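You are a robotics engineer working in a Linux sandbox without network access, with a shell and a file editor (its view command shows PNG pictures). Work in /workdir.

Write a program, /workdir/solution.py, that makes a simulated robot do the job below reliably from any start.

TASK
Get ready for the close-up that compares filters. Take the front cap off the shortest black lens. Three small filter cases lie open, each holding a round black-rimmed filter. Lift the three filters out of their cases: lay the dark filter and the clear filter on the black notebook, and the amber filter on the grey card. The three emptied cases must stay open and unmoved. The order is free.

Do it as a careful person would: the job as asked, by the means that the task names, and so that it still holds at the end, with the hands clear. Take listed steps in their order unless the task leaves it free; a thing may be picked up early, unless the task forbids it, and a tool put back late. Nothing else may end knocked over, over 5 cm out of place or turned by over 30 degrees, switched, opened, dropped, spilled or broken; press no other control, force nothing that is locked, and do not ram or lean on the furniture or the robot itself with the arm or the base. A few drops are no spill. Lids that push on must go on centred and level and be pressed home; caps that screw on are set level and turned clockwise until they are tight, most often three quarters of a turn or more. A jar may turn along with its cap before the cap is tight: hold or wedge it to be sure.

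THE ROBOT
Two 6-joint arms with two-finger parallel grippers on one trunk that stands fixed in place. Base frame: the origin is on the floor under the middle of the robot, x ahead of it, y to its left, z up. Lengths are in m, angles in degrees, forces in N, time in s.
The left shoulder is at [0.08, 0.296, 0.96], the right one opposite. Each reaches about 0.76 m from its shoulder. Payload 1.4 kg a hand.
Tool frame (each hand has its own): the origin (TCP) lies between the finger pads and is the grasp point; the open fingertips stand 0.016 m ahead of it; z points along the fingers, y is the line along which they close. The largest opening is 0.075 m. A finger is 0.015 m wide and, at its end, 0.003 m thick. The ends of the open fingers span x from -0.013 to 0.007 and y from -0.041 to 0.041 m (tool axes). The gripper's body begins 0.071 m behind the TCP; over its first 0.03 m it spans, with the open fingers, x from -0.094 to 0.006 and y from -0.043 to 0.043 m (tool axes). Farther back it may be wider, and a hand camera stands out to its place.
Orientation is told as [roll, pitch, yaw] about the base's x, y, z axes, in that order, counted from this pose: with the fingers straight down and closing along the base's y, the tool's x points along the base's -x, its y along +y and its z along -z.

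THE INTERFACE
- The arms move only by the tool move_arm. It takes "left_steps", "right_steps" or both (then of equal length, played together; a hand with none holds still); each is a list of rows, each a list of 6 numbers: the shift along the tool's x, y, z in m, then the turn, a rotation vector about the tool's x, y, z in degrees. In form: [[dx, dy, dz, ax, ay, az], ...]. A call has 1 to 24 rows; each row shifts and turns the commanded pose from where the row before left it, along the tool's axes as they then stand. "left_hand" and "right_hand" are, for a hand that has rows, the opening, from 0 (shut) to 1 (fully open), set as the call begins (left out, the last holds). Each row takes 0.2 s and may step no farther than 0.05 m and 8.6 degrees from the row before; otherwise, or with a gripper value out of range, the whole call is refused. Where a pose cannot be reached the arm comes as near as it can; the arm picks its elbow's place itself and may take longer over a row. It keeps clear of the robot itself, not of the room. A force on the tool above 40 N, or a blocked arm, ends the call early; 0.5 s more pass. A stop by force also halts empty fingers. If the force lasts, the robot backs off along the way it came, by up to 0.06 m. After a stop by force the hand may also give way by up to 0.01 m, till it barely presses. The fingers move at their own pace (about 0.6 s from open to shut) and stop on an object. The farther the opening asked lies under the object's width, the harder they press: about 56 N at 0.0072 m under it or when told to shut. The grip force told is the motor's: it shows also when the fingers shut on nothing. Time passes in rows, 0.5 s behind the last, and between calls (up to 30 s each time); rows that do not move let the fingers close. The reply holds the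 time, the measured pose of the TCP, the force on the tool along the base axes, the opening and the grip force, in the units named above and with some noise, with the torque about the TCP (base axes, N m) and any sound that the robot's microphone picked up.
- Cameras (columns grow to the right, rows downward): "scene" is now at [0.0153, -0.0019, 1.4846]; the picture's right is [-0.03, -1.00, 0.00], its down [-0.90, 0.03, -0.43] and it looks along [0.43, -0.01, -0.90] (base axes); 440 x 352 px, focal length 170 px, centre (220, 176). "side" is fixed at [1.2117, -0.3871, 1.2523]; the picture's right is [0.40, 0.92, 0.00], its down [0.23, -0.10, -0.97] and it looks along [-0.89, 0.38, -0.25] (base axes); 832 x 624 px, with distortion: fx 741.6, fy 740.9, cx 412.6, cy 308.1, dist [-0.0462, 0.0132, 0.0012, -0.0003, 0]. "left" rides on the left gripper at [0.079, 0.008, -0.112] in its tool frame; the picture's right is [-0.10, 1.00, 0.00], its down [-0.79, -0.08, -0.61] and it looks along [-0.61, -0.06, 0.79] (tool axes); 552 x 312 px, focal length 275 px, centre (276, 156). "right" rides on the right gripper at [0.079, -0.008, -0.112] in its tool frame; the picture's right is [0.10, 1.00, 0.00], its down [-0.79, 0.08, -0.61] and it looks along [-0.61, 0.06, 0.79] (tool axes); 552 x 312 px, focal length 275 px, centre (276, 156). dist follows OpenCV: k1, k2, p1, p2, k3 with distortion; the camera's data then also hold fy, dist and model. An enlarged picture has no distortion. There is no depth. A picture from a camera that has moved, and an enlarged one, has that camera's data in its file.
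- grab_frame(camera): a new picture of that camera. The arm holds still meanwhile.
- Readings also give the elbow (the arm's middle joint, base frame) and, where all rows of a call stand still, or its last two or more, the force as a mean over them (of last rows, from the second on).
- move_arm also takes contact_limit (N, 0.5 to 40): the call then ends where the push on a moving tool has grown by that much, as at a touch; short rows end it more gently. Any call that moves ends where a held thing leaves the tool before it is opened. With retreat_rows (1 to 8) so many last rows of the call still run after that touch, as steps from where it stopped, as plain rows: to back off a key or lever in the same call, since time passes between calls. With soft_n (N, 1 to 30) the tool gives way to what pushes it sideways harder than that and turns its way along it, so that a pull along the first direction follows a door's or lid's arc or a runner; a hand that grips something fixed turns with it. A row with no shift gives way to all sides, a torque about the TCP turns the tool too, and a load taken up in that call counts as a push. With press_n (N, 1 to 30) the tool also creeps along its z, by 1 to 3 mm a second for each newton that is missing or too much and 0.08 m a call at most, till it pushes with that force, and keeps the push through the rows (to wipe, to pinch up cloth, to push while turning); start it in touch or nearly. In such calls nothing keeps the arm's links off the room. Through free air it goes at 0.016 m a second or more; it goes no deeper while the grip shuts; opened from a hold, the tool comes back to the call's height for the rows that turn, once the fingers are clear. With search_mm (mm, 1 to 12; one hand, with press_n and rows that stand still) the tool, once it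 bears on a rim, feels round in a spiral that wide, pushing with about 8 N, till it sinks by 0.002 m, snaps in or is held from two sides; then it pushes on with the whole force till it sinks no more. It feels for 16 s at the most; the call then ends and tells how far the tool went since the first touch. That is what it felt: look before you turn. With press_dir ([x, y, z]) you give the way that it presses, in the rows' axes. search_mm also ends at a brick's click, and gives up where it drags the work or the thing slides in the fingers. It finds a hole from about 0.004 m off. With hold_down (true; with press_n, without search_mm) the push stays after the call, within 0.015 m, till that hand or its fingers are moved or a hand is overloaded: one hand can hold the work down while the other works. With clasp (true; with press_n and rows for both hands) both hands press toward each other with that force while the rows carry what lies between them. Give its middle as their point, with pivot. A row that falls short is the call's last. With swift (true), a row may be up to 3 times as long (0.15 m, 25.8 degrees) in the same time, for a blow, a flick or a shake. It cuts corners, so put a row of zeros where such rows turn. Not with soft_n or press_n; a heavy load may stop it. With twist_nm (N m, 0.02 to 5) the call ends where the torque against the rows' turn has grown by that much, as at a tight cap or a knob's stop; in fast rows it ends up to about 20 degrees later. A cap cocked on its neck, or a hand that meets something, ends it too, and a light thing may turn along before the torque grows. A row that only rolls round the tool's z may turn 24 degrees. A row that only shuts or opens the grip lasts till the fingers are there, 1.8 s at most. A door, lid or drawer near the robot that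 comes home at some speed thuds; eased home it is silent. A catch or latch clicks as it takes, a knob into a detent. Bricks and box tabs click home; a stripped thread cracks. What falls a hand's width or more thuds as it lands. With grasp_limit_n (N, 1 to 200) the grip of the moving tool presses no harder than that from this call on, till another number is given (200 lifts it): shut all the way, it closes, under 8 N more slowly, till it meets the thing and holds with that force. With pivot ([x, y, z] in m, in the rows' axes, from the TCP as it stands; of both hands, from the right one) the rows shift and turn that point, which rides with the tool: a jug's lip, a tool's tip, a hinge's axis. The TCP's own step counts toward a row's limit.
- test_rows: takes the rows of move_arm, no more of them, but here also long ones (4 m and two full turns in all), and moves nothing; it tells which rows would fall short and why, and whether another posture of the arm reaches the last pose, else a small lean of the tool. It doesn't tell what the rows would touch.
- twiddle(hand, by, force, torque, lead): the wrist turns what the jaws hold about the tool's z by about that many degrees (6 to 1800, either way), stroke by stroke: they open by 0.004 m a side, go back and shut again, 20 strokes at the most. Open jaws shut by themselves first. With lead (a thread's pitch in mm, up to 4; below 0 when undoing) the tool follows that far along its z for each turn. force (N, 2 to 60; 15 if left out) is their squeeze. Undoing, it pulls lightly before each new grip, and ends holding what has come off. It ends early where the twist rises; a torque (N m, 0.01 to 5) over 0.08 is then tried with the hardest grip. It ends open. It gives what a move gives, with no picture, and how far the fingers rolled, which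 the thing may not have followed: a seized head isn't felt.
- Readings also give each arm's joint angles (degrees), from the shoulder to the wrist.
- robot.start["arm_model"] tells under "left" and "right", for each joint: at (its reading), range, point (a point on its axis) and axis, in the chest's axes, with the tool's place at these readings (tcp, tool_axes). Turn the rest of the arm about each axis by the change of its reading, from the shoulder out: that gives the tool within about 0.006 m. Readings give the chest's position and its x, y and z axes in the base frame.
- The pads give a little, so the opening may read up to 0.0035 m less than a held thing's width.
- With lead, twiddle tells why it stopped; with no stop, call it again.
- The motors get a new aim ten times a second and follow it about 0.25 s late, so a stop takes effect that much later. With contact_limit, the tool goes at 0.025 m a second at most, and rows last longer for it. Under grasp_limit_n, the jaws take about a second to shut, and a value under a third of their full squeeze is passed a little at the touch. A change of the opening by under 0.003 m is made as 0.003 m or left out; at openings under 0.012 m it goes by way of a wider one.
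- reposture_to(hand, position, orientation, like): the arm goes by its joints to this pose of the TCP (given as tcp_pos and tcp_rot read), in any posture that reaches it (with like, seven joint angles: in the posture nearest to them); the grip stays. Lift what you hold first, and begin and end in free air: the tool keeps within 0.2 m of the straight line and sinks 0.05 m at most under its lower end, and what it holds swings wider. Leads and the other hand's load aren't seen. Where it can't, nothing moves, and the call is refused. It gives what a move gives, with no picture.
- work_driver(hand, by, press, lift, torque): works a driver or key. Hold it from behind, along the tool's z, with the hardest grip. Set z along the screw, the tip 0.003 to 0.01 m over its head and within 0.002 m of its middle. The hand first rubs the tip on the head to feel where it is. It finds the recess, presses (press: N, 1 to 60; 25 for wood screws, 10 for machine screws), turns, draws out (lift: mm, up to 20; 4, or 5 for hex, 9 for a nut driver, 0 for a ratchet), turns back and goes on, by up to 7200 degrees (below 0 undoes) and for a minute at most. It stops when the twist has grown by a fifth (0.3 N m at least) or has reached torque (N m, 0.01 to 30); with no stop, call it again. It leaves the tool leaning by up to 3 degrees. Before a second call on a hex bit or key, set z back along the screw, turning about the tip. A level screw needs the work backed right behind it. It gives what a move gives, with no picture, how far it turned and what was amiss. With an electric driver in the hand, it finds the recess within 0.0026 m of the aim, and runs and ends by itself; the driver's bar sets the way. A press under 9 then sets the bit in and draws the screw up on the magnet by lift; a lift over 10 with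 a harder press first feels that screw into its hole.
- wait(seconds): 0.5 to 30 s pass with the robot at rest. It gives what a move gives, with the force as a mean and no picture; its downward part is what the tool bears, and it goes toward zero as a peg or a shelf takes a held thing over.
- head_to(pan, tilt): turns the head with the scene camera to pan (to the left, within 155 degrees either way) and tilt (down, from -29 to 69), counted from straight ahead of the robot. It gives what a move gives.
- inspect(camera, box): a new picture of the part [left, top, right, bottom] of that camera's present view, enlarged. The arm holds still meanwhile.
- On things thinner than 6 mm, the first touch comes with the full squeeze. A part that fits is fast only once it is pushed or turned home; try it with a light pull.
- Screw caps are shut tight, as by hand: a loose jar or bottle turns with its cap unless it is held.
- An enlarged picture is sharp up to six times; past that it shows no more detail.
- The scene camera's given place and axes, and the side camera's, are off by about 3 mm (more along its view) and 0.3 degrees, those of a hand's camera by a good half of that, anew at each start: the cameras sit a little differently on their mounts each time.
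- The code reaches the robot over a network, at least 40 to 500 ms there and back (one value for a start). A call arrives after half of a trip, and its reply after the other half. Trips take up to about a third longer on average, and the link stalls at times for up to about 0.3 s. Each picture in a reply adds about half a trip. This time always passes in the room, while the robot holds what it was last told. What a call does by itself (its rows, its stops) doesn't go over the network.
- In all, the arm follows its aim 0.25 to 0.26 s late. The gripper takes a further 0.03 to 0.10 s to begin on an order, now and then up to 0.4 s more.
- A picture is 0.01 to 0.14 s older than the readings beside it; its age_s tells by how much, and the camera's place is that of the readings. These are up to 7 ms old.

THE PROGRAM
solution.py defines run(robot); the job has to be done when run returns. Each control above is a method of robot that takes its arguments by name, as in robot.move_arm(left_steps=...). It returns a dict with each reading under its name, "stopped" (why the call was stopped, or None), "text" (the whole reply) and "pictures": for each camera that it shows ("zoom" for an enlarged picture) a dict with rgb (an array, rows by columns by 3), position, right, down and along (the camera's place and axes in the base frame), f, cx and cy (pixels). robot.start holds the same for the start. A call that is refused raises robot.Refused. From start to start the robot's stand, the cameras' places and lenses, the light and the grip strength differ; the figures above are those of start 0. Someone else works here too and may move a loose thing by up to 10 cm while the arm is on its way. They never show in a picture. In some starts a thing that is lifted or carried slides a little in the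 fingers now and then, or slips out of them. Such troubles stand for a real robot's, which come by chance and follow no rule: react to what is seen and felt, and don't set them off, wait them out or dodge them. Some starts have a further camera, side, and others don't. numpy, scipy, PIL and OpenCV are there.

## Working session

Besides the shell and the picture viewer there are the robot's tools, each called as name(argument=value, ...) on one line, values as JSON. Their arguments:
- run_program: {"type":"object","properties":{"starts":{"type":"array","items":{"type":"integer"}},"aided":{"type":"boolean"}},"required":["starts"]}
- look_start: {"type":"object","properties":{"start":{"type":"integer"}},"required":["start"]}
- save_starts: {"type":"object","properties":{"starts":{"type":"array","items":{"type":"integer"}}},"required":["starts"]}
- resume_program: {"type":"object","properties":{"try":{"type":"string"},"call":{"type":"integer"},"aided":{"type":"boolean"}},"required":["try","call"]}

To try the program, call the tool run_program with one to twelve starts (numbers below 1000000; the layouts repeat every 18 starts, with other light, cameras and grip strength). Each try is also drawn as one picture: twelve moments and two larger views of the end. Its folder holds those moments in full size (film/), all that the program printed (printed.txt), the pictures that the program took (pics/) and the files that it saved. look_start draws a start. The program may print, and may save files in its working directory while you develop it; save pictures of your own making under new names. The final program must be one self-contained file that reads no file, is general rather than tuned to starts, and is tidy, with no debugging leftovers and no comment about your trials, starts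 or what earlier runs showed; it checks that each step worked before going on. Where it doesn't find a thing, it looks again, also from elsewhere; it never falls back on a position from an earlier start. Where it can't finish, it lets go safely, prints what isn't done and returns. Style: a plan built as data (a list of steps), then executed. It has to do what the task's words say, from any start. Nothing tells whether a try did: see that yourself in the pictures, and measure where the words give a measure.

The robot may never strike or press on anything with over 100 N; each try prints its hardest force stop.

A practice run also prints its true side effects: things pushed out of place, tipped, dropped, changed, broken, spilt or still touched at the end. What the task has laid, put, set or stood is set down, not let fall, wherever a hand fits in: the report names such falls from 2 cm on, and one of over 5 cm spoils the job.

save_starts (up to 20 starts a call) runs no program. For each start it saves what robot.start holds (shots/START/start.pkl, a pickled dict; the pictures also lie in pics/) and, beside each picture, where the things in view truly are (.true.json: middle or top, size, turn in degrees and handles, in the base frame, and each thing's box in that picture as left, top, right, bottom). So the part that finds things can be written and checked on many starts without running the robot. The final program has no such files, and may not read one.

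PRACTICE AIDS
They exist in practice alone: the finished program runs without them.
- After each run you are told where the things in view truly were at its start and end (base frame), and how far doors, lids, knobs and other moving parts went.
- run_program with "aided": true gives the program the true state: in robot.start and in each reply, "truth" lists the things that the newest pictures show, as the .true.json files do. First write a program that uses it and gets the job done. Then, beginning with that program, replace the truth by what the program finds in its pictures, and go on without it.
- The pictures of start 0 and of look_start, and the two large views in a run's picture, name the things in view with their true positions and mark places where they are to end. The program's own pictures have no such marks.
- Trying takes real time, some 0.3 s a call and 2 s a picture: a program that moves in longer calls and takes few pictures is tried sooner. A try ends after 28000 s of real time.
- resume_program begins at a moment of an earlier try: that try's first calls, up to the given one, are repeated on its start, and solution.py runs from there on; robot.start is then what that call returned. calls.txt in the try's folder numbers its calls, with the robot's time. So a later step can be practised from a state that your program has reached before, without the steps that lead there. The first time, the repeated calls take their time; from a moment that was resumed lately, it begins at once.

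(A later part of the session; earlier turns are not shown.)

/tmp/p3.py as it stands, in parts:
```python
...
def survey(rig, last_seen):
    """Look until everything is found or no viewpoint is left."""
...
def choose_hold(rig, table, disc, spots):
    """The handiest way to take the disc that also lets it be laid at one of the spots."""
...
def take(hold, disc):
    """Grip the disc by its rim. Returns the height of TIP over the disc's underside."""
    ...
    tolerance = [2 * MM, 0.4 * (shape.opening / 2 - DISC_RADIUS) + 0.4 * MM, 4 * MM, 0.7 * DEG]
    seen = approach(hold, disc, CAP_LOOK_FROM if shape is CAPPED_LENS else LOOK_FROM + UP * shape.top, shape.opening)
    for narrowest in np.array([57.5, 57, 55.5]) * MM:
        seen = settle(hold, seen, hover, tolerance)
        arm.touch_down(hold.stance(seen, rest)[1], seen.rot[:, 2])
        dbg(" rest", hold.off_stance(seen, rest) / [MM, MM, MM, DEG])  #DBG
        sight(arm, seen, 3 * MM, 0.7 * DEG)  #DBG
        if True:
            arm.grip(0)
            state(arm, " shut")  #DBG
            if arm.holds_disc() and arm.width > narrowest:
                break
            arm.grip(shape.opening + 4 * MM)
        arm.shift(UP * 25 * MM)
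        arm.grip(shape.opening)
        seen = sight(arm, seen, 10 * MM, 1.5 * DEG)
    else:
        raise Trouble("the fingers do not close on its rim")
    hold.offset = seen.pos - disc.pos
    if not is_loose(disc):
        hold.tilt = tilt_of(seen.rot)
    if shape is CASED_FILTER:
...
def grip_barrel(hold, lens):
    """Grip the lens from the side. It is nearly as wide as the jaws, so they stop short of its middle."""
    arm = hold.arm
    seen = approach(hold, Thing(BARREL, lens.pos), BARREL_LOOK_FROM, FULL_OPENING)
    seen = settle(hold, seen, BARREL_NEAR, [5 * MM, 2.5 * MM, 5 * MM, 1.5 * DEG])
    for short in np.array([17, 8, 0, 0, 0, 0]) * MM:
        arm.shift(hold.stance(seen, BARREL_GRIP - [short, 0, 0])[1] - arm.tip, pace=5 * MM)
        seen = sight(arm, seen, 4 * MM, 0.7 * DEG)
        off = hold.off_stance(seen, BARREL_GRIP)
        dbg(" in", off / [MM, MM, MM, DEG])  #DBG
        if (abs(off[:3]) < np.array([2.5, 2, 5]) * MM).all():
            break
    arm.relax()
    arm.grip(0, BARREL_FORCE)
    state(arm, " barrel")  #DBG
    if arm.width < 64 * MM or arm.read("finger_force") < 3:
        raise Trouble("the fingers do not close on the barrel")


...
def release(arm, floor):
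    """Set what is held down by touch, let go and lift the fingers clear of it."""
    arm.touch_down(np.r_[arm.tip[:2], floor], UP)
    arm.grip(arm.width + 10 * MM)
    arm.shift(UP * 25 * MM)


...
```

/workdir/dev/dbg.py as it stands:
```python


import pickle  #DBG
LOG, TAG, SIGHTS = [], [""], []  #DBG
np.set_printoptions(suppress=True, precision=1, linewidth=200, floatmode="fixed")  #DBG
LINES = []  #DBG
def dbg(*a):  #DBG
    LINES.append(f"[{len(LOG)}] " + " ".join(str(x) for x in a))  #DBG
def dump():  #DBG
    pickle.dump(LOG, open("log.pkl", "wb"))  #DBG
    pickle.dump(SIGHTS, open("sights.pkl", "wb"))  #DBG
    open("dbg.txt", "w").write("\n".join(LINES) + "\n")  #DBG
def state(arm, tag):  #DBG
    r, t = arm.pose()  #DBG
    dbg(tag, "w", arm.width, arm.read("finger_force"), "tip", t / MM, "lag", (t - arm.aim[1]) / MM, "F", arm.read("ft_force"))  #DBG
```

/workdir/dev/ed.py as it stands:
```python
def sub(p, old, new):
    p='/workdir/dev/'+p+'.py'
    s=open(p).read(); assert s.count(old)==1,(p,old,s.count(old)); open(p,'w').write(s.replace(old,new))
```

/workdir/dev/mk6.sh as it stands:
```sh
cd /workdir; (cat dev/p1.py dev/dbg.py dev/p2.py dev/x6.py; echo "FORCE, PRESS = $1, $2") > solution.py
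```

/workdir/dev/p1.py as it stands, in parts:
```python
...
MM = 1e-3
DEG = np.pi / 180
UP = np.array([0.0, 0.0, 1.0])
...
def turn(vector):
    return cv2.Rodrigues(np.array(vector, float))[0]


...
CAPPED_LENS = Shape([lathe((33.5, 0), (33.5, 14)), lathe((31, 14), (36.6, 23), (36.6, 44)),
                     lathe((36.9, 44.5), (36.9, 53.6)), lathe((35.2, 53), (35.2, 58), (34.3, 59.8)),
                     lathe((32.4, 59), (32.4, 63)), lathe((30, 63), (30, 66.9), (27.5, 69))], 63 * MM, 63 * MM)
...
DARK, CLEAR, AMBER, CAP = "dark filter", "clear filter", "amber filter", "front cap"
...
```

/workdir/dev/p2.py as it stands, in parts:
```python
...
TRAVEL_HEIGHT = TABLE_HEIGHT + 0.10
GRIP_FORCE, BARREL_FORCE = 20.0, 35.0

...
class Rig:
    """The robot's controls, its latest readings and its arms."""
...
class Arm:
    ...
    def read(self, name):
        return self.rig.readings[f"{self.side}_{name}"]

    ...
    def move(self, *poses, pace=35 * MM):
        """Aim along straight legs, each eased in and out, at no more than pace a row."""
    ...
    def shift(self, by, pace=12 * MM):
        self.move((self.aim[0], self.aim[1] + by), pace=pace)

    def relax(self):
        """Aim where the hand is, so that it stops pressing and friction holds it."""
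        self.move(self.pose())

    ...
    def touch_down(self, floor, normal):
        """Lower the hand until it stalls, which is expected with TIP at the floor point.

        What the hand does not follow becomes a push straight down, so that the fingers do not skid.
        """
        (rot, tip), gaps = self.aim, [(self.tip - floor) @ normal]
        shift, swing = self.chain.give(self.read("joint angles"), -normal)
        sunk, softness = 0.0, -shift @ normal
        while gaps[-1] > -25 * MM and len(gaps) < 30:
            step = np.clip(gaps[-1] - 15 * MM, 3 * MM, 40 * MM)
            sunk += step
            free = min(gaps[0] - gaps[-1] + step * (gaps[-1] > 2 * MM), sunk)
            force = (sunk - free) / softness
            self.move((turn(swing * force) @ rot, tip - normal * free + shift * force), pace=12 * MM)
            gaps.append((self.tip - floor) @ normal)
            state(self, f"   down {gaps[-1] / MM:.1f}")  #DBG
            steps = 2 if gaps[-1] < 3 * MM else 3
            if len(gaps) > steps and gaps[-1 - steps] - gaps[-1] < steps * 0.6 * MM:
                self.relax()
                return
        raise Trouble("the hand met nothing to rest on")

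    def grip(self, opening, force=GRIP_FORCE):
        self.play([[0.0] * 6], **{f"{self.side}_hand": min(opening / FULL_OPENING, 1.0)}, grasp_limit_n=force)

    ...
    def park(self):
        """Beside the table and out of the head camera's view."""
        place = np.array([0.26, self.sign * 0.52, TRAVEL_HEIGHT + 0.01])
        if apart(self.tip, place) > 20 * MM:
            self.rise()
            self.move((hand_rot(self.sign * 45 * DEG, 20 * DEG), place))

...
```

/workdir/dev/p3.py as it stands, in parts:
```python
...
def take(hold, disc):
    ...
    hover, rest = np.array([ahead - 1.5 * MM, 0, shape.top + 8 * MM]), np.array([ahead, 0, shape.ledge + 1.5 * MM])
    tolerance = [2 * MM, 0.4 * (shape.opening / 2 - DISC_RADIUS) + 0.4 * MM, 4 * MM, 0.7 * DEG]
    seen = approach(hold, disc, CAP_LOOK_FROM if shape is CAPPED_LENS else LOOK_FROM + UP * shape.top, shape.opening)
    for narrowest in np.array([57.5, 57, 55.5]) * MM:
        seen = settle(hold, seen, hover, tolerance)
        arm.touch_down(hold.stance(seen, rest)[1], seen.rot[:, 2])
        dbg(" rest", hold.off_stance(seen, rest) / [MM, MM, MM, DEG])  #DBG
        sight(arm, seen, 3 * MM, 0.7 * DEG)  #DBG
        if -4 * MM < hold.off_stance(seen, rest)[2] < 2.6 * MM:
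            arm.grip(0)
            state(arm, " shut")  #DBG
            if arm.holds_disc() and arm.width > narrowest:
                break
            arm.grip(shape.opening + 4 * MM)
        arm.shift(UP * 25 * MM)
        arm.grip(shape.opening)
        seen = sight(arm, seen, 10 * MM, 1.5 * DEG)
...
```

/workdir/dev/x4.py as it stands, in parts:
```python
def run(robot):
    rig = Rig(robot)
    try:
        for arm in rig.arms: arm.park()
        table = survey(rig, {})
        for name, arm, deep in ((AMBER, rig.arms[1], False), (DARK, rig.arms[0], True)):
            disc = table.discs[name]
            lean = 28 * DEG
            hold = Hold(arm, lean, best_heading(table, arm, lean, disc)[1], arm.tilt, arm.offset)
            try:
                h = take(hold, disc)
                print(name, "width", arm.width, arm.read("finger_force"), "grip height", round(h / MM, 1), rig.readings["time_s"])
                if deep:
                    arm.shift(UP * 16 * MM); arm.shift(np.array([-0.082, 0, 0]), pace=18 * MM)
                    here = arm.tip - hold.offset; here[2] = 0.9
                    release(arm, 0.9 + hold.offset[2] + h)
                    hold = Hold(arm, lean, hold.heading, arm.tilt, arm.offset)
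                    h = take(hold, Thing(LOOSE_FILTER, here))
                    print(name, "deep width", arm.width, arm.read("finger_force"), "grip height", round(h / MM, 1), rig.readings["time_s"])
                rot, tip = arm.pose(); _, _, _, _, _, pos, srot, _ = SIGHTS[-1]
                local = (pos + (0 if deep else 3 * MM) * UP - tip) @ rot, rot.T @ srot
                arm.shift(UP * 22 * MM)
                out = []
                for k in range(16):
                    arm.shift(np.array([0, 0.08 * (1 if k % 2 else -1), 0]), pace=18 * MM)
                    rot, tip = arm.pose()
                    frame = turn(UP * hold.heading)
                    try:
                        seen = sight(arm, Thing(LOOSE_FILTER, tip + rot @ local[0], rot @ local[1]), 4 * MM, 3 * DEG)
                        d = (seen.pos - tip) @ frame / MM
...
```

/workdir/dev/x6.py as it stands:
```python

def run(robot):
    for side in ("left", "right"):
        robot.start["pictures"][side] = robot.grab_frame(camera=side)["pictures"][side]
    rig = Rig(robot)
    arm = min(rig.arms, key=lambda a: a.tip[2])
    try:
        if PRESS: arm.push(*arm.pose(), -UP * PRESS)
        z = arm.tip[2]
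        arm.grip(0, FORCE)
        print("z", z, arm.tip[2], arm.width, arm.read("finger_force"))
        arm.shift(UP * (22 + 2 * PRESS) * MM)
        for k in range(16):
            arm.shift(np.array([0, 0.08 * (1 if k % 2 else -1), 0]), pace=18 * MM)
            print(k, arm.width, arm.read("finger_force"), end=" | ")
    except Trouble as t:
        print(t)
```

resume_program(try="019_start7", call=26)

```text
start 7: the program ran to its end; ended at 49 s after 5 calls; force stops 0; side effects: none; picture: runs/020_start7/film.png
truly, at the start (base frame, m): standard prime lens middle [0.48, -0.17, 0.936], turned -90.0 degrees; 58mm neutral density filter middle [0.511, 0.31, 0.907], turned 115.0 degrees; notebook middle [0.49, 0.05, 0.906], turned -90.0 degrees; 58mm UV filter middle [0.51, 0.21, 0.907], turned 55.0 degrees; 58mm warming filter middle [0.51, -0.27, 0.907], turned 115.0 degrees; plastic grey card middle [0.49, -0.39, 0.901], turned -90.0 degrees; standard prime rear cap middle [0.48, -0.17, 0.907], turned -90.0 degrees; standard lens focus ring middle [0.48, -0.17, 0.949], turned to 0.0 degrees (shut 0.0, open 110.0); 58mm warming filter case middle [0.51, -0.27, 0.904], turned 90.0 degrees; standard prime front cap middle [0.48, -0.17, 0.965], turned -90.0 degrees; 58mm UV filter case middle [0.51, 0.21, 0.904], turned 90.0 degrees; 58mm neutral density filter case middle [0.51, 0.31, 0.904], turned 90.0 degrees; 58mm warming filter case lid middle [0.589, -0.27, 0.905], turned to 175.0 degrees (shut 0.0, open 175.0); 58mm UV filter case lid middle [0.589, 0.21, 0.905], turned to 175.0 degrees (shut 0.0, open 175.0); 58mm neutral density filter case lid middle [0.589, 0.31, 0.905], turned to 175.0 degrees (shut 0.0, open 175.0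)
truly, at the end (base frame, m): standard prime lens middle [0.48, -0.17, 0.936], turned -90.0 degrees; 58mm neutral density filter middle [0.511, 0.31, 0.907], turned 115.0 degrees; notebook middle [0.49, 0.05, 0.906], turned -90.0 degrees; 58mm UV filter middle [0.51, 0.21, 0.907], turned 55.0 degrees; 58mm warming filter middle [0.508, -0.303, 0.91], turned 114.0 degrees; plastic grey card middle [0.49, -0.39, 0.901], turned -90.0 degrees; 58mm warming filter case middle [0.511, -0.27, 0.904], turned 90.0 degrees; 58mm warming filter case lid middle [0.59, -0.27, 0.905], turned to 175.0 degrees (shut 0.0, open 175.0); standard prime focus switch middle [0.485, -0.208, 0.931], slid to 0.0 (shut 0.0, open 0.004); standard lens focus ring middle [0.48, -0.17, 0.949], turned to 0.0 degrees (shut 0.0, open 110.0); standard prime front cap middle [0.48, -0.17, 0.965], turned -90.0 degrees; standard prime rear cap middle [0.48, -0.17, 0.907], turned -90.0 degrees; 77mm polarizing filter case lid middle [0.811, -0.205, 0.923], turned to -0.0 degrees (shut 0.0, open 175.0); 77mm polarizer ring middle [0.811, -0.205, 0.92], turned to -0.0 degrees (shut 0.0, open 360.0); 77mm polarizing filter middle [0.812, -0.205, 0.916], turned -56.0 degrees; 77mm polarizing filter case middle [0.813, -0.205, 0.914], turned -71.0 degrees
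truly, parts that move: standard lens focus ring turns from 0 (shut) to 110 (open) degrees: 0 at the start, 0 to 0 on the way, 0 at the end; 58mm warming filter case lid turns from 0 (shut) to 175 (open) degrees: 175 at the start, 175 to 175 on the way, 175 at the end; 58mm UV filter case lid turns from 0 (shut) to 175 (open) degrees: 175 at the start, 175 to 175 on the way, 175 at the end; 58mm neutral density filter case lid turns from 0 (shut) to 175 (open) degrees: 175 at the start, 175 to 175 on the way, 175 at the end; 77mm polarizing filter case lid turns from 0 (shut) to 175 (open) degrees: -0 at the start, -0 to -0 on the way, -0 at the end; 77mm polarizer ring turns from 0 (shut) to 360 (open) degrees: -0 at the start, -0 to -0 on the way, -0 at the end; standard prime focus switch slides from 0 (shut) to 4 (open) mm: 0 at the start, 0 to 0 on the way, 0 at the end
z 0.9110203771176618 0.9116273080766076 0.0587 17.9
the right arm stopped: stopped in row 6 (right hand): the held thing left the tool; the commanded pose is now the measured one
```

```bash
sh /workdir/dev/mk6.sh 6 0
```

```text
(no output)
```

resume_program(try="019_start7", call=26)

```text
start 7: the program ran to its end; ended at 76 s after 17 calls; force stops 0; side effects: none; picture: runs/021_start7/film.png
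truly, at the start (base frame, m): standard prime lens middle [0.48, -0.17, 0.936], turned -90.0 degrees; 58mm neutral density filter middle [0.511, 0.31, 0.907], turned 115.0 degrees; notebook middle [0.49, 0.05, 0.906], turned -90.0 degrees; 58mm UV filter middle [0.51, 0.21, 0.907], turned 55.0 degrees; 58mm warming filter middle [0.51, -0.27, 0.907], turned 115.0 degrees; plastic grey card middle [0.49, -0.39, 0.901], turned -90.0 degrees; standard prime rear cap middle [0.48, -0.17, 0.907], turned -90.0 degrees; standard lens focus ring middle [0.48, -0.17, 0.949], turned to 0.0 degrees (shut 0.0, open 110.0); 58mm warming filter case middle [0.51, -0.27, 0.904], turned 90.0 degrees; standard prime front cap middle [0.48, -0.17, 0.965], turned -90.0 degrees; 58mm UV filter case middle [0.51, 0.21, 0.904], turned 90.0 degrees; 58mm neutral density filter case middle [0.51, 0.31, 0.904], turned 90.0 degrees; 58mm warming filter case lid middle [0.589, -0.27, 0.905], turned to 175.0 degrees (shut 0.0, open 175.0); 58mm UV filter case lid middle [0.589, 0.21, 0.905], turned to 175.0 degrees (shut 0.0, open 175.0); 58mm neutral density filter case lid middle [0.589, 0.31, 0.905], turned to 175.0 degrees (shut 0.0, open 175.0)
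truly, at the end (base frame, m): standard prime lens middle [0.48, -0.17, 0.936], turned -90.0 degrees; 58mm neutral density filter middle [0.511, 0.31, 0.907], turned 115.0 degrees; notebook middle [0.49, 0.05, 0.906], turned -90.0 degrees; 58mm UV filter middle [0.51, 0.21, 0.907], turned 55.0 degrees; 58mm warming filter middle [0.51, -0.299, 0.91], turned 110.0 degrees; plastic grey card middle [0.49, -0.39, 0.901], turned -90.0 degrees; 58mm warming filter case middle [0.511, -0.269, 0.904], turned 91.0 degrees; 58mm warming filter case lid middle [0.59, -0.268, 0.905], turned to 175.0 degrees (shut 0.0, open 175.0); standard prime focus switch middle [0.485, -0.208, 0.931], slid to 0.0 (shut 0.0, open 0.004); standard lens focus ring middle [0.48, -0.17, 0.949], turned to 0.0 degrees (shut 0.0, open 110.0); standard prime front cap middle [0.48, -0.17, 0.965], turned -90.0 degrees; standard prime rear cap middle [0.48, -0.17, 0.907], turned -90.0 degrees; 77mm polarizing filter case lid middle [0.811, -0.205, 0.923], turned to -0.0 degrees (shut 0.0, open 175.0); 77mm polarizer ring middle [0.811, -0.205, 0.92], turned to -0.0 degrees (shut 0.0, open 360.0); 77mm polarizing filter middle [0.812, -0.205, 0.916], turned -56.0 degrees; 77mm polarizing filter case middle [0.813, -0.205, 0.914], turned -71.0 degrees
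truly, parts that move: standard lens focus ring turns from 0 (shut) to 110 (open) degrees: 0 at the start, 0 to 0 on the way, 0 at the end; 58mm warming filter case lid turns from 0 (shut) to 175 (open) degrees: 175 at the start, 175 to 175 on the way, 175 at the end; 58mm UV filter case lid turns from 0 (shut) to 175 (open) degrees: 175 at the start, 175 to 175 on the way, 175 at the end; 58mm neutral density filter case lid turns from 0 (shut) to 175 (open) degrees: 175 at the start, 175 to 175 on the way, 175 at the end; standard prime focus switch slides from 0 (shut) to 4 (open) mm: 0 at the start, 0 to 0 on the way, 0 at the end; 77mm polarizing filter case lid turns from 0 (shut) to 175 (open) degrees: -0 at the start, -0 to -0 on the way, -0 at the end; 77mm polarizer ring turns from 0 (shut) to 360 (open) degrees: -0 at the start, -0 to -0 on the way, -0 at the end
z 0.9110203771176618 0.9119270850876939 0.0591 10.3
0 0.0591 10.1 | 1 0.0591 9.3 | 2 0.0591 10.4 | 3 0.0591 10.1 | 4 0.0591 9.8 | 5 0.0591 9.6 | 6 0.0591 9.7 | 7 0.0591 10.1 | 8 0.0591 9.8 | 9 0.0591 9.7 | 10 0.0591 10.2 | 11 0.0591 9.7 | the right arm stopped: stopped in row 6 (right hand): the held thing left the tool; the commanded pose is now the measured one
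```

```bash
sh /workdir/dev/mk6.sh 20 4
```

```text
(no output)
```

resume_program(try="019_start7", call=26)

```text
start 7: the program ran to its end; ended at 85 s after 21 calls; force stops 0; side effects: filter warm58 is still touched; picture: runs/022_start7/film.png
truly, at the start (base frame, m): standard prime lens middle [0.48, -0.17, 0.936], turned -90.0 degrees; 58mm neutral density filter middle [0.511, 0.31, 0.907], turned 115.0 degrees; notebook middle [0.49, 0.05, 0.906], turned -90.0 degrees; 58mm UV filter middle [0.51, 0.21, 0.907], turned 55.0 degrees; 58mm warming filter middle [0.51, -0.27, 0.907], turned 115.0 degrees; plastic grey card middle [0.49, -0.39, 0.901], turned -90.0 degrees; standard prime rear cap middle [0.48, -0.17, 0.907], turned -90.0 degrees; standard lens focus ring middle [0.48, -0.17, 0.949], turned to 0.0 degrees (shut 0.0, open 110.0); 58mm warming filter case middle [0.51, -0.27, 0.904], turned 90.0 degrees; standard prime front cap middle [0.48, -0.17, 0.965], turned -90.0 degrees; 58mm UV filter case middle [0.51, 0.21, 0.904], turned 90.0 degrees; 58mm neutral density filter case middle [0.51, 0.31, 0.904], turned 90.0 degrees; 58mm warming filter case lid middle [0.589, -0.27, 0.905], turned to 175.0 degrees (shut 0.0, open 175.0); 58mm UV filter case lid middle [0.589, 0.21, 0.905], turned to 175.0 degrees (shut 0.0, open 175.0); 58mm neutral density filter case lid middle [0.589, 0.31, 0.905], turned to 175.0 degrees (shut 0.0, open 175.0)
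truly, at the end (base frame, m): standard prime lens middle [0.48, -0.17, 0.936], turned -90.0 degrees; 58mm neutral density filter middle [0.511, 0.31, 0.907], turned 115.0 degrees; notebook middle [0.49, 0.05, 0.906], turned -90.0 degrees; 58mm UV filter middle [0.51, 0.21, 0.907], turned 55.0 degrees; 58mm warming filter middle [0.5, -0.272, 0.914], turned 115.0 degrees; plastic grey card middle [0.49, -0.39, 0.901], turned -90.0 degrees; 58mm warming filter case middle [0.504, -0.264, 0.904], turned 92.0 degrees; standard prime focus switch middle [0.485, -0.208, 0.931], slid to 0.0 (shut 0.0, open 0.004); 58mm warming filter case lid middle [0.583, -0.262, 0.905], turned to 175.0 degrees (shut 0.0, open 175.0); standard lens focus ring middle [0.48, -0.17, 0.949], turned to 0.0 degrees (shut 0.0, open 110.0); standard prime rear cap middle [0.48, -0.17, 0.907], turned -90.0 degrees; standard prime front cap middle [0.48, -0.17, 0.965], turned -90.0 degrees; 77mm polarizing filter case lid middle [0.811, -0.205, 0.923], turned to -0.0 degrees (shut 0.0, open 175.0); 77mm polarizer ring middle [0.811, -0.205, 0.92], turned to -0.0 degrees (shut 0.0, open 360.0); 77mm polarizing filter middle [0.812, -0.205, 0.916], turned -56.0 degrees; 77mm polarizing filter case middle [0.813, -0.205, 0.914], turned -71.0 degrees
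truly, parts that move: standard lens focus ring turns from 0 (shut) to 110 (open) degrees: 0 at the start, 0 to 0 on the way, 0 at the end; 58mm warming filter case lid turns from 0 (shut) to 175 (open) degrees: 175 at the start, 175 to 175 on the way, 175 at the end; 58mm UV filter case lid turns from 0 (shut) to 175 (open) degrees: 175 at the start, 175 to 175 on the way, 175 at the end; 58mm neutral density filter case lid turns from 0 (shut) to 175 (open) degrees: 175 at the start, 175 to 175 on the way, 175 at the end; standard prime focus switch slides from 0 (shut) to 4 (open) mm: 0 at the start, 0 to 0 on the way, 0 at the end; 77mm polarizing filter case lid turns from 0 (shut) to 175 (open) degrees: -0 at the start, -0 to -0 on the way, -0 at the end; 77mm polarizer ring turns from 0 (shut) to 360 (open) degrees: -0 at the start, -0 to -0 on the way, -0 at the end
z 0.9098069205726984 0.9106073272379807 0.0591 15.9
0 0.0591 16.4 | 1 0.0591 16.3 | 2 0.0591 16.3 | 3 0.0591 16.1 | 4 0.0591 16.2 | 5 0.0591 16.3 | 6 0.0591 16.1 | 7 0.0591 16.2 | 8 0.0591 16.4 | 9 0.0591 15.9 | 10 0.0591 16.2 | 11 0.0591 16.0 | 12 0.0591 16.6 | 13 0.0591 16.4 | 14 0.0587 18.9 | 15 0.0587 19.4 |
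```

```bash
cd /workdir; python - <<'E'
s=open('dev/x4.py').read()
s=s.replace("((AMBER, rig.arms[1], False), (DARK, rig.arms[0], True))","((DARK, rig.arms[0], True), (AMBER, rig.arms[1], False))").replace("arm.shift(UP * 22 * MM)","arm.shift(UP * 45 * MM)").replace("arm.shift(UP * 16 * MM)","arm.shift(UP * 24 * MM)")
open('dev/x4.py','w').write(s)
E
cat dev/p1.py dev/dbg.py dev/p2.py /tmp/p3.py dev/x4.py > solution.py
```

```text
(no output)
```

run_program(starts=[5,0,4])

```text
start 5: the program ran to its end; ended at 179 s after 150 calls; force stops 0; side effects: 58mm warming filter was let fall 4 cm into its place; picture: runs/023_start5/film.png
truly, at the start (base frame, m): standard prime lens middle [0.53, -0.12, 0.936], turned -90.0 degrees; 58mm neutral density filter middle [0.561, 0.36, 0.907], turned 115.0 degrees; notebook middle [0.54, 0.1, 0.906], turned -90.0 degrees; 58mm UV filter middle [0.56, 0.26, 0.907], turned 55.0 degrees; 58mm warming filter middle [0.56, -0.22, 0.907], turned 115.0 degrees; plastic grey card middle [0.54, -0.34, 0.901], turned -90.0 degrees; 58mm UV filter case middle [0.56, 0.26, 0.904], turned 90.0 degrees; 58mm neutral density filter case middle [0.56, 0.36, 0.904], turned 90.0 degrees; 58mm warming filter case middle [0.56, -0.22, 0.904], turned 90.0 degrees; standard prime rear cap middle [0.53, -0.12, 0.907], turned -90.0 degrees; standard lens focus ring middle [0.53, -0.12, 0.949], turned to 0.0 degrees (shut 0.0, open 110.0); standard prime front cap middle [0.53, -0.12, 0.965], turned -90.0 degrees; 58mm UV filter case lid middle [0.639, 0.26, 0.905], turned to 175.0 degrees (shut 0.0, open 175.0); 58mm neutral density filter case lid middle [0.639, 0.36, 0.905], turned to 175.0 degrees (shut 0.0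, open 175.0); 58mm warming filter case lid middle [0.639, -0.22, 0.905], turned to 175.0 degrees (shut 0.0, open 175.0)
truly, at the end (base frame, m): standard prime lens middle [0.53, -0.12, 0.936], turned -90.0 degrees; 58mm neutral density filter middle [0.47, 0.36, 0.903], turned 110.0 degrees; notebook middle [0.54, 0.1, 0.906], turned -90.0 degrees; 58mm UV filter middle [0.56, 0.26, 0.907], turned 55.0 degrees; 58mm warming filter middle [0.564, -0.265, 0.909], turned 84.0 degrees; plastic grey card middle [0.54, -0.34, 0.901], turned -90.0 degrees; 58mm neutral density filter case middle [0.559, 0.362, 0.904], turned 89.0 degrees; 58mm UV filter case middle [0.56, 0.26, 0.904], turned 90.0 degrees; 58mm neutral density filter case lid middle [0.638, 0.361, 0.905], turned to 175.0 degrees (shut 0.0, open 175.0); 58mm warming filter case middle [0.559, -0.22, 0.904], turned 90.0 degrees
truly, parts that move: standard lens focus ring turns from 0 (shut) to 110 (open) degrees: 0 at the start, 0 to 0 on the way, 0 at the end; 58mm UV filter case lid turns from 0 (shut) to 175 (open) degrees: 175 at the start, 175 to 175 on the way, 175 at the end; 58mm neutral density filter case lid turns from 0 (shut) to 175 (open) degrees: 175 at the start, 175 to 175 on the way, 175 at the end; 58mm warming filter case lid turns from 0 (shut) to 175 (open) degrees: 175 at the start, 175 to 175 on the way, 175 at the end; 58mm polarizer ring turns from 0 (shut) to 360 (open) degrees: 0 at the start, 0 to 0 on the way, 0 at the end; 58mm polarizing filter case lid turns from 0 (shut) to 175 (open) degrees: -0 at the start, -0 to -0 on the way, -0 at the end; 77mm polarizing filter case lid turns from 0 (shut) to 175 (open) degrees: -0 at the start, -0 to -0 on the way, -0 at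 the end; 77mm polarizer ring turns from 0 (shut) to 360 (open) degrees: -0 at the start, -0 to -0 on the way, -0 at the end
dark filter width 0.0592 16.1 grip height 6.6 36.5
dark filter deep width 0.0593 15.8 grip height 3.0 69.7
59.3/-1.3 59.3/-1.2 59.3/-1.1 59.3/-1.3 59.3/-1.3 59.3/-1.8 59.3/-1.4 59.3/-1.5 59.3/-1.5 59.3/-1.4 59.3/-1.3 59.3/-1.2 59.2/-1.2 59.2/-1.4 59.2/-1.4 59.2/-1.4 
amber filter width 0.0593 15.5 grip height 6.3 146.3
59.0/-3.5 59.0/-3.3 59.0/-3.4 59.0/-3.3 59.0/-3.2 59.0/-3.4 59.0/-3.3 59.0/-3.1 59.0/-3.0 59.0/-3.4   trouble the right arm stopped: stopped in row 7 (right hand): the held thing left the tool; the commanded pose is now the measured one 172.3

start 0: the program ran to its end; ended at 203 s after 167 calls; force stops 0; side effects: none; picture: runs/023_start0/film.png
truly, at the start (base frame, m): standard prime lens middle [0.48, -0.12, 0.936], turned -90.0 degrees; 58mm neutral density filter middle [0.511, 0.36, 0.907], turned 115.0 degrees; notebook middle [0.49, 0.1, 0.906], turned -90.0 degrees; 58mm UV filter middle [0.51, 0.26, 0.907], turned 55.0 degrees; 58mm warming filter middle [0.51, -0.22, 0.907], turned 115.0 degrees; plastic grey card middle [0.49, -0.34, 0.901], turned -90.0 degrees; 58mm UV filter case middle [0.51, 0.26, 0.904], turned 90.0 degrees; 58mm warming filter case middle [0.51, -0.22, 0.904], turned 90.0 degrees; standard prime rear cap middle [0.48, -0.12, 0.907], turned -90.0 degrees; standard lens focus ring middle [0.48, -0.12, 0.949], turned to 0.0 degrees (shut 0.0, open 110.0); standard prime front cap middle [0.48, -0.12, 0.965], turned -90.0 degrees; 58mm neutral density filter case middle [0.51, 0.36, 0.904], turned 90.0 degrees; 58mm UV filter case lid middle [0.589, 0.26, 0.905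], turned to 175.0 degrees (shut 0.0, open 175.0); 58mm warming filter case lid middle [0.589, -0.22, 0.905], turned to 175.0 degrees (shut 0.0, open 175.0); 58mm neutral density filter case lid middle [0.589, 0.36, 0.905], turned to 175.0 degrees (shut 0.0, open 175.0)
truly, at the end (base frame, m): standard prime lens middle [0.48, -0.12, 0.936], turned -90.0 degrees; 58mm neutral density filter middle [0.424, 0.356, 0.903], turned 123.0 degrees; notebook middle [0.49, 0.1, 0.906], turned -90.0 degrees; 58mm UV filter middle [0.51, 0.26, 0.907], turned 55.0 degrees; 58mm warming filter middle [0.503, -0.224, 0.909], turned 103.0 degrees; plastic grey card middle [0.49, -0.34, 0.901], turned -90.0 degrees; 58mm neutral density filter case middle [0.513, 0.359, 0.904], turned 91.0 degrees; 58mm UV filter case middle [0.51, 0.26, 0.904], turned 90.0 degrees; 58mm neutral density filter case lid middle [0.592, 0.36, 0.905], turned to 175.0 degrees (shut 0.0, open 175.0); 58mm warming filter case middle [0.51, -0.22, 0.904], turned 90.0 degrees; 58mm UV filter case lid middle [0.589, 0.26, 0.905], turned to 175.0 degrees (shut 0.0, open 175.0)
truly, parts that move: standard lens focus ring turns from 0 (shut) to 110 (open) degrees: 0 at the start, 0 to 0 on the way, 0 at the end; 58mm UV filter case lid turns from 0 (shut) to 175 (open) degrees: 175 at the start, 175 to 175 on the way, 175 at the end; 58mm warming filter case lid turns from 0 (shut) to 175 (open) degrees: 175 at the start, 175 to 175 on the way, 175 at the end; 58mm neutral density filter case lid turns from 0 (shut) to 175 (open) degrees: 175 at the start, 175 to 175 on the way, 175 at the end; 58mm polarizing filter case lid turns from 0 (shut) to 175 (open) degrees: -0 at the start, -0 to -0 on the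 way, -0 at the end; 58mm polarizer ring turns from 0 (shut) to 360 (open) degrees: 0 at the start, 0 to 0 on the way, 0 at the end; 77mm polarizing filter case lid turns from 0 (shut) to 175 (open) degrees: -0 at the start, -0 to -0 on the way, -0 at the end; 77mm polarizer ring turns from 0 (shut) to 360 (open) degrees: -0 at the start, -0 to -0 on the way, -0 at the end
dark filter width 0.0592 16.5 grip height 7.5 34.2
dark filter deep width 0.0592 16.1 grip height 3.0 67.6
59.2/-2.2 59.2/-2.2 59.2/-2.4 59.2/-2.4 59.2/-2.1 59.2/-2.3 59.2/-2.4 59.2/-2.3 59.2/-2.2 59.2/-2.8 59.2/-2.6 59.2/-2.3 59.2/-2.0 58.9/-2.8 58.9/-2.6 58.6/-3.4 
amber filter width 0.0589 16.5 grip height 5.4 145.4
58.9/-2.3 58.9/-2.2 58.9/-2.5 58.9/-2.2 58.6/-3.0 58.6/-3.2 58.6/-2.9 58.6/-3.2 58.6/-3.0 58.6/-3.1 56.0/-6.7 56.0/-6.7 56.0/-6.8 56.0/-7.3 56.0/-6.9 56.0/-6.5

start 4: the program ran to its end; ended at 132 s after 95 calls; force stops 0; side effects: none; picture: runs/023_start4/film.png
truly, at the start (base frame, m): standard prime lens middle [0.48, -0.17, 0.936], turned -90.0 degrees; 58mm neutral density filter middle [0.511, 0.31, 0.907], turned 115.0 degrees; notebook middle [0.49, 0.05, 0.906], turned -90.0 degrees; 58mm UV filter middle [0.51, 0.21, 0.907], turned 55.0 degrees; 58mm warming filter middle [0.51, -0.27, 0.907], turned 115.0 degrees; plastic grey card middle [0.49, -0.39, 0.901], turned -90.0 degrees; standard prime rear cap middle [0.48, -0.17, 0.907], turned -90.0 degrees; standard lens focus ring middle [0.48, -0.17, 0.949], turned to 0.0 degrees (shut 0.0, open 110.0); 58mm UV filter case middle [0.51, 0.21, 0.904], turned 90.0 degrees; standard prime front cap middle [0.48, -0.17, 0.965], turned -90.0 degrees; 58mm warming filter case middle [0.51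, -0.27, 0.904], turned 90.0 degrees; 58mm neutral density filter case middle [0.51, 0.31, 0.904], turned 90.0 degrees; 58mm UV filter case lid middle [0.589, 0.21, 0.905], turned to 175.0 degrees (shut 0.0, open 175.0); 58mm neutral density filter case lid middle [0.589, 0.31, 0.905], turned to 175.0 degrees (shut 0.0, open 175.0); 58mm warming filter case lid middle [0.589, -0.27, 0.905], turned to 175.0 degrees (shut 0.0, open 175.0)
truly, at the end (base frame, m): standard prime lens middle [0.48, -0.17, 0.936], turned -90.0 degrees; 58mm neutral density filter middle [0.504, 0.308, 0.909], turned 128.0 degrees; notebook middle [0.49, 0.05, 0.906], turned -90.0 degrees; 58mm UV filter middle [0.51, 0.21, 0.907], turned 55.0 degrees; 58mm warming filter middle [0.504, -0.269, 0.909], turned 111.0 degrees; plastic grey card middle [0.49, -0.39, 0.901], turned -90.0 degrees; 58mm neutral density filter case middle [0.51, 0.309, 0.904], turned 90.0 degrees; 58mm warming filter case middle [0.508, -0.269, 0.904], turned 90.0 degrees; 58mm neutral density filter case lid middle [0.589, 0.31, 0.905], turned to 175.0 degrees (shut 0.0, open 175.0); 58mm UV filter case middle [0.51, 0.21, 0.904], turned 90.0 degrees; standard prime front cap middle [0.48, -0.17, 0.965], turned -90.0 degrees; standard lens focus ring middle [0.48, -0.17, 0.949], turned to 0.0 degrees (shut 0.0, open 110.0); 58mm warming filter case lid middle [0.587, -0.27, 0.905], turned to 175.0 degrees (shut 0.0, open 175.0); standard prime rear cap middle [0.48, -0.17, 0.907], turned -90.0 degrees
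truly, parts that move: standard lens focus ring turns from 0 (shut) to 110 (open) degrees: 0 at the start, 0 to 0 on the way, 0 at the end; 58mm UV filter case lid turns from 0 (shut) to 175 (open) degrees: 175 at the start, 175 to 175 on the way, 175 at the end; 58mm neutral density filter case lid turns from 0 (shut) to 175 (open) degrees: 175 at the start, 175 to 175 on the way, 175 at the end; 58mm warming filter case lid turns from 0 (shut) to 175 (open) degrees: 175 at the start, 175 to 175 on the way, 175 at the end; 58mm polarizer ring turns from 0 (shut) to 360 (open) degrees: 0 at the start, 0 to 0 on the way, 0 at the end; 58mm polarizing filter case lid turns from 0 (shut) to 175 (open) degrees: -0 at the start, -0 to -0 on the way, -0 at the end; 77mm polarizing filter case lid turns from 0 (shut) to 175 (open) degrees: -0 at the start, -0 to -0 on the way, -0 at the end; 77mm polarizer ring turns from 0 (shut) to 360 (open) degrees: -0 at the start, -0 to -0 on the way, -0 at the end
dark filter width 0.0589 16.9 grip height 6.5 37.3
  trouble the left arm stopped: stopped in row 4 (left hand): the held thing left the tool; the commanded pose is now the measured one 39.7
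amber filter width 0.0585 16.4 grip height 4.0 71.2
58.5/-1.7 58.5/-1.9 58.5/-1.9 58.5/-2.2 58.5/-1.6 58.5/-2.0 58.5/-1.9 58.5/-1.8 58.5/-1.8 58.5/-2.3 58.5/-1.9 58.5/-2.1 58.5/-2.3 58.5/-1.9 58.5/-1.5 58.5/-2.2
```

```bash
cd /workdir/dev; python - <<'E'
from ed import sub
sub('p2','''            if len(gaps) > steps and gaps[-1 - steps] - gaps[-1] < steps * 0.6 * MM:
                self.relax()
                return''','''            if len(gaps) > steps and gaps[-1 - steps] - gaps[-1] < steps * 0.6 * MM:
                return''')
sub('p2','''GRIP_FORCE, BARREL_FORCE = 20.0, 35.0''','''GRIP_FORCE, CAP_FORCE, BARREL_FORCE = 5.0, 14.0, 35.0''')
sub('p3','''            arm.grip(0)
            state(arm, " shut")  #DBG
''','''            arm.grip(0, CAP_FORCE if shape is CAPPED_LENS else GRIP_FORCE)
            state(arm, " shut")  #DBG
            arm.relax()
''')
sub('p3','''            arm.grip(shape.opening + 4 * MM)
        arm.shift(UP * 25 * MM)''','''            arm.grip(arm.width + 6 * MM)
        arm.relax()
        arm.shift(UP * 25 * MM)''')
sub('p3','''    arm.grip(arm.width + 10 * MM)
    arm.shift''','''    arm.relax()
    arm.grip(arm.width + 10 * MM)
    arm.shift''')
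E
cat > x4.py <<'E'

def run(robot):
    rig = Rig(robot)
    try:
        for arm in rig.arms: arm.park()
        table = survey(rig, {})
        for name, arm, way in ((DARK, rig.arms[0], [0, .07, 0]), (CLEAR, rig.arms[0], [0, -.07, 0]), (AMBER, rig.arms[1], [0, -.07, 0])):
            disc = table.discs[name]
            hold = choose_hold(rig, table, disc, [disc.pos])
            try:
                h = take(hold, disc)
                print(name[:5], round(hold.lean / DEG), round(hold.heading / DEG), f"{arm.width / MM:.1f}", arm.read("finger_force"), "h", round(h / MM, 1), end=": ")
                w = arm.width
                arm.shift(UP * 36 * MM, pace=8 * MM)
                for k in range(14):
                    s = -1 if k % 2 else 1
                    arm.move((turn(UP * s * 12 * DEG * np.sign(way[1])) @ arm.aim[0], arm.aim[1] + s * np.array(way)), pace=18 * MM)
                    if abs(arm.width - w) > 0.15 * MM: print(f"{k}:{arm.width / MM:.1f}", end=" "); w = arm.width
                release(arm, disc.pos[2] + hold.offset[2] + h + 6 * MM)
                print("ok")
            except Trouble as t:
                print("LOST at", locals().get("k"), str(t)[20:50])
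                try: arm.grip(0.07)
                except Trouble: pass
            k = None
            try: arm.park()
            except Trouble: pass
    finally:
        dump()
E
cd ..; sed 's/if -4 \* MM < hold.off_stance(seen, rest)\[2\] < 2.6 \* MM:/if True:/' dev/p3.py > /tmp/p3.py; cat dev/p1.py dev/dbg.py dev/p2.py /tmp/p3.py dev/x4.py > solution.py
```

```text
(no output)
```

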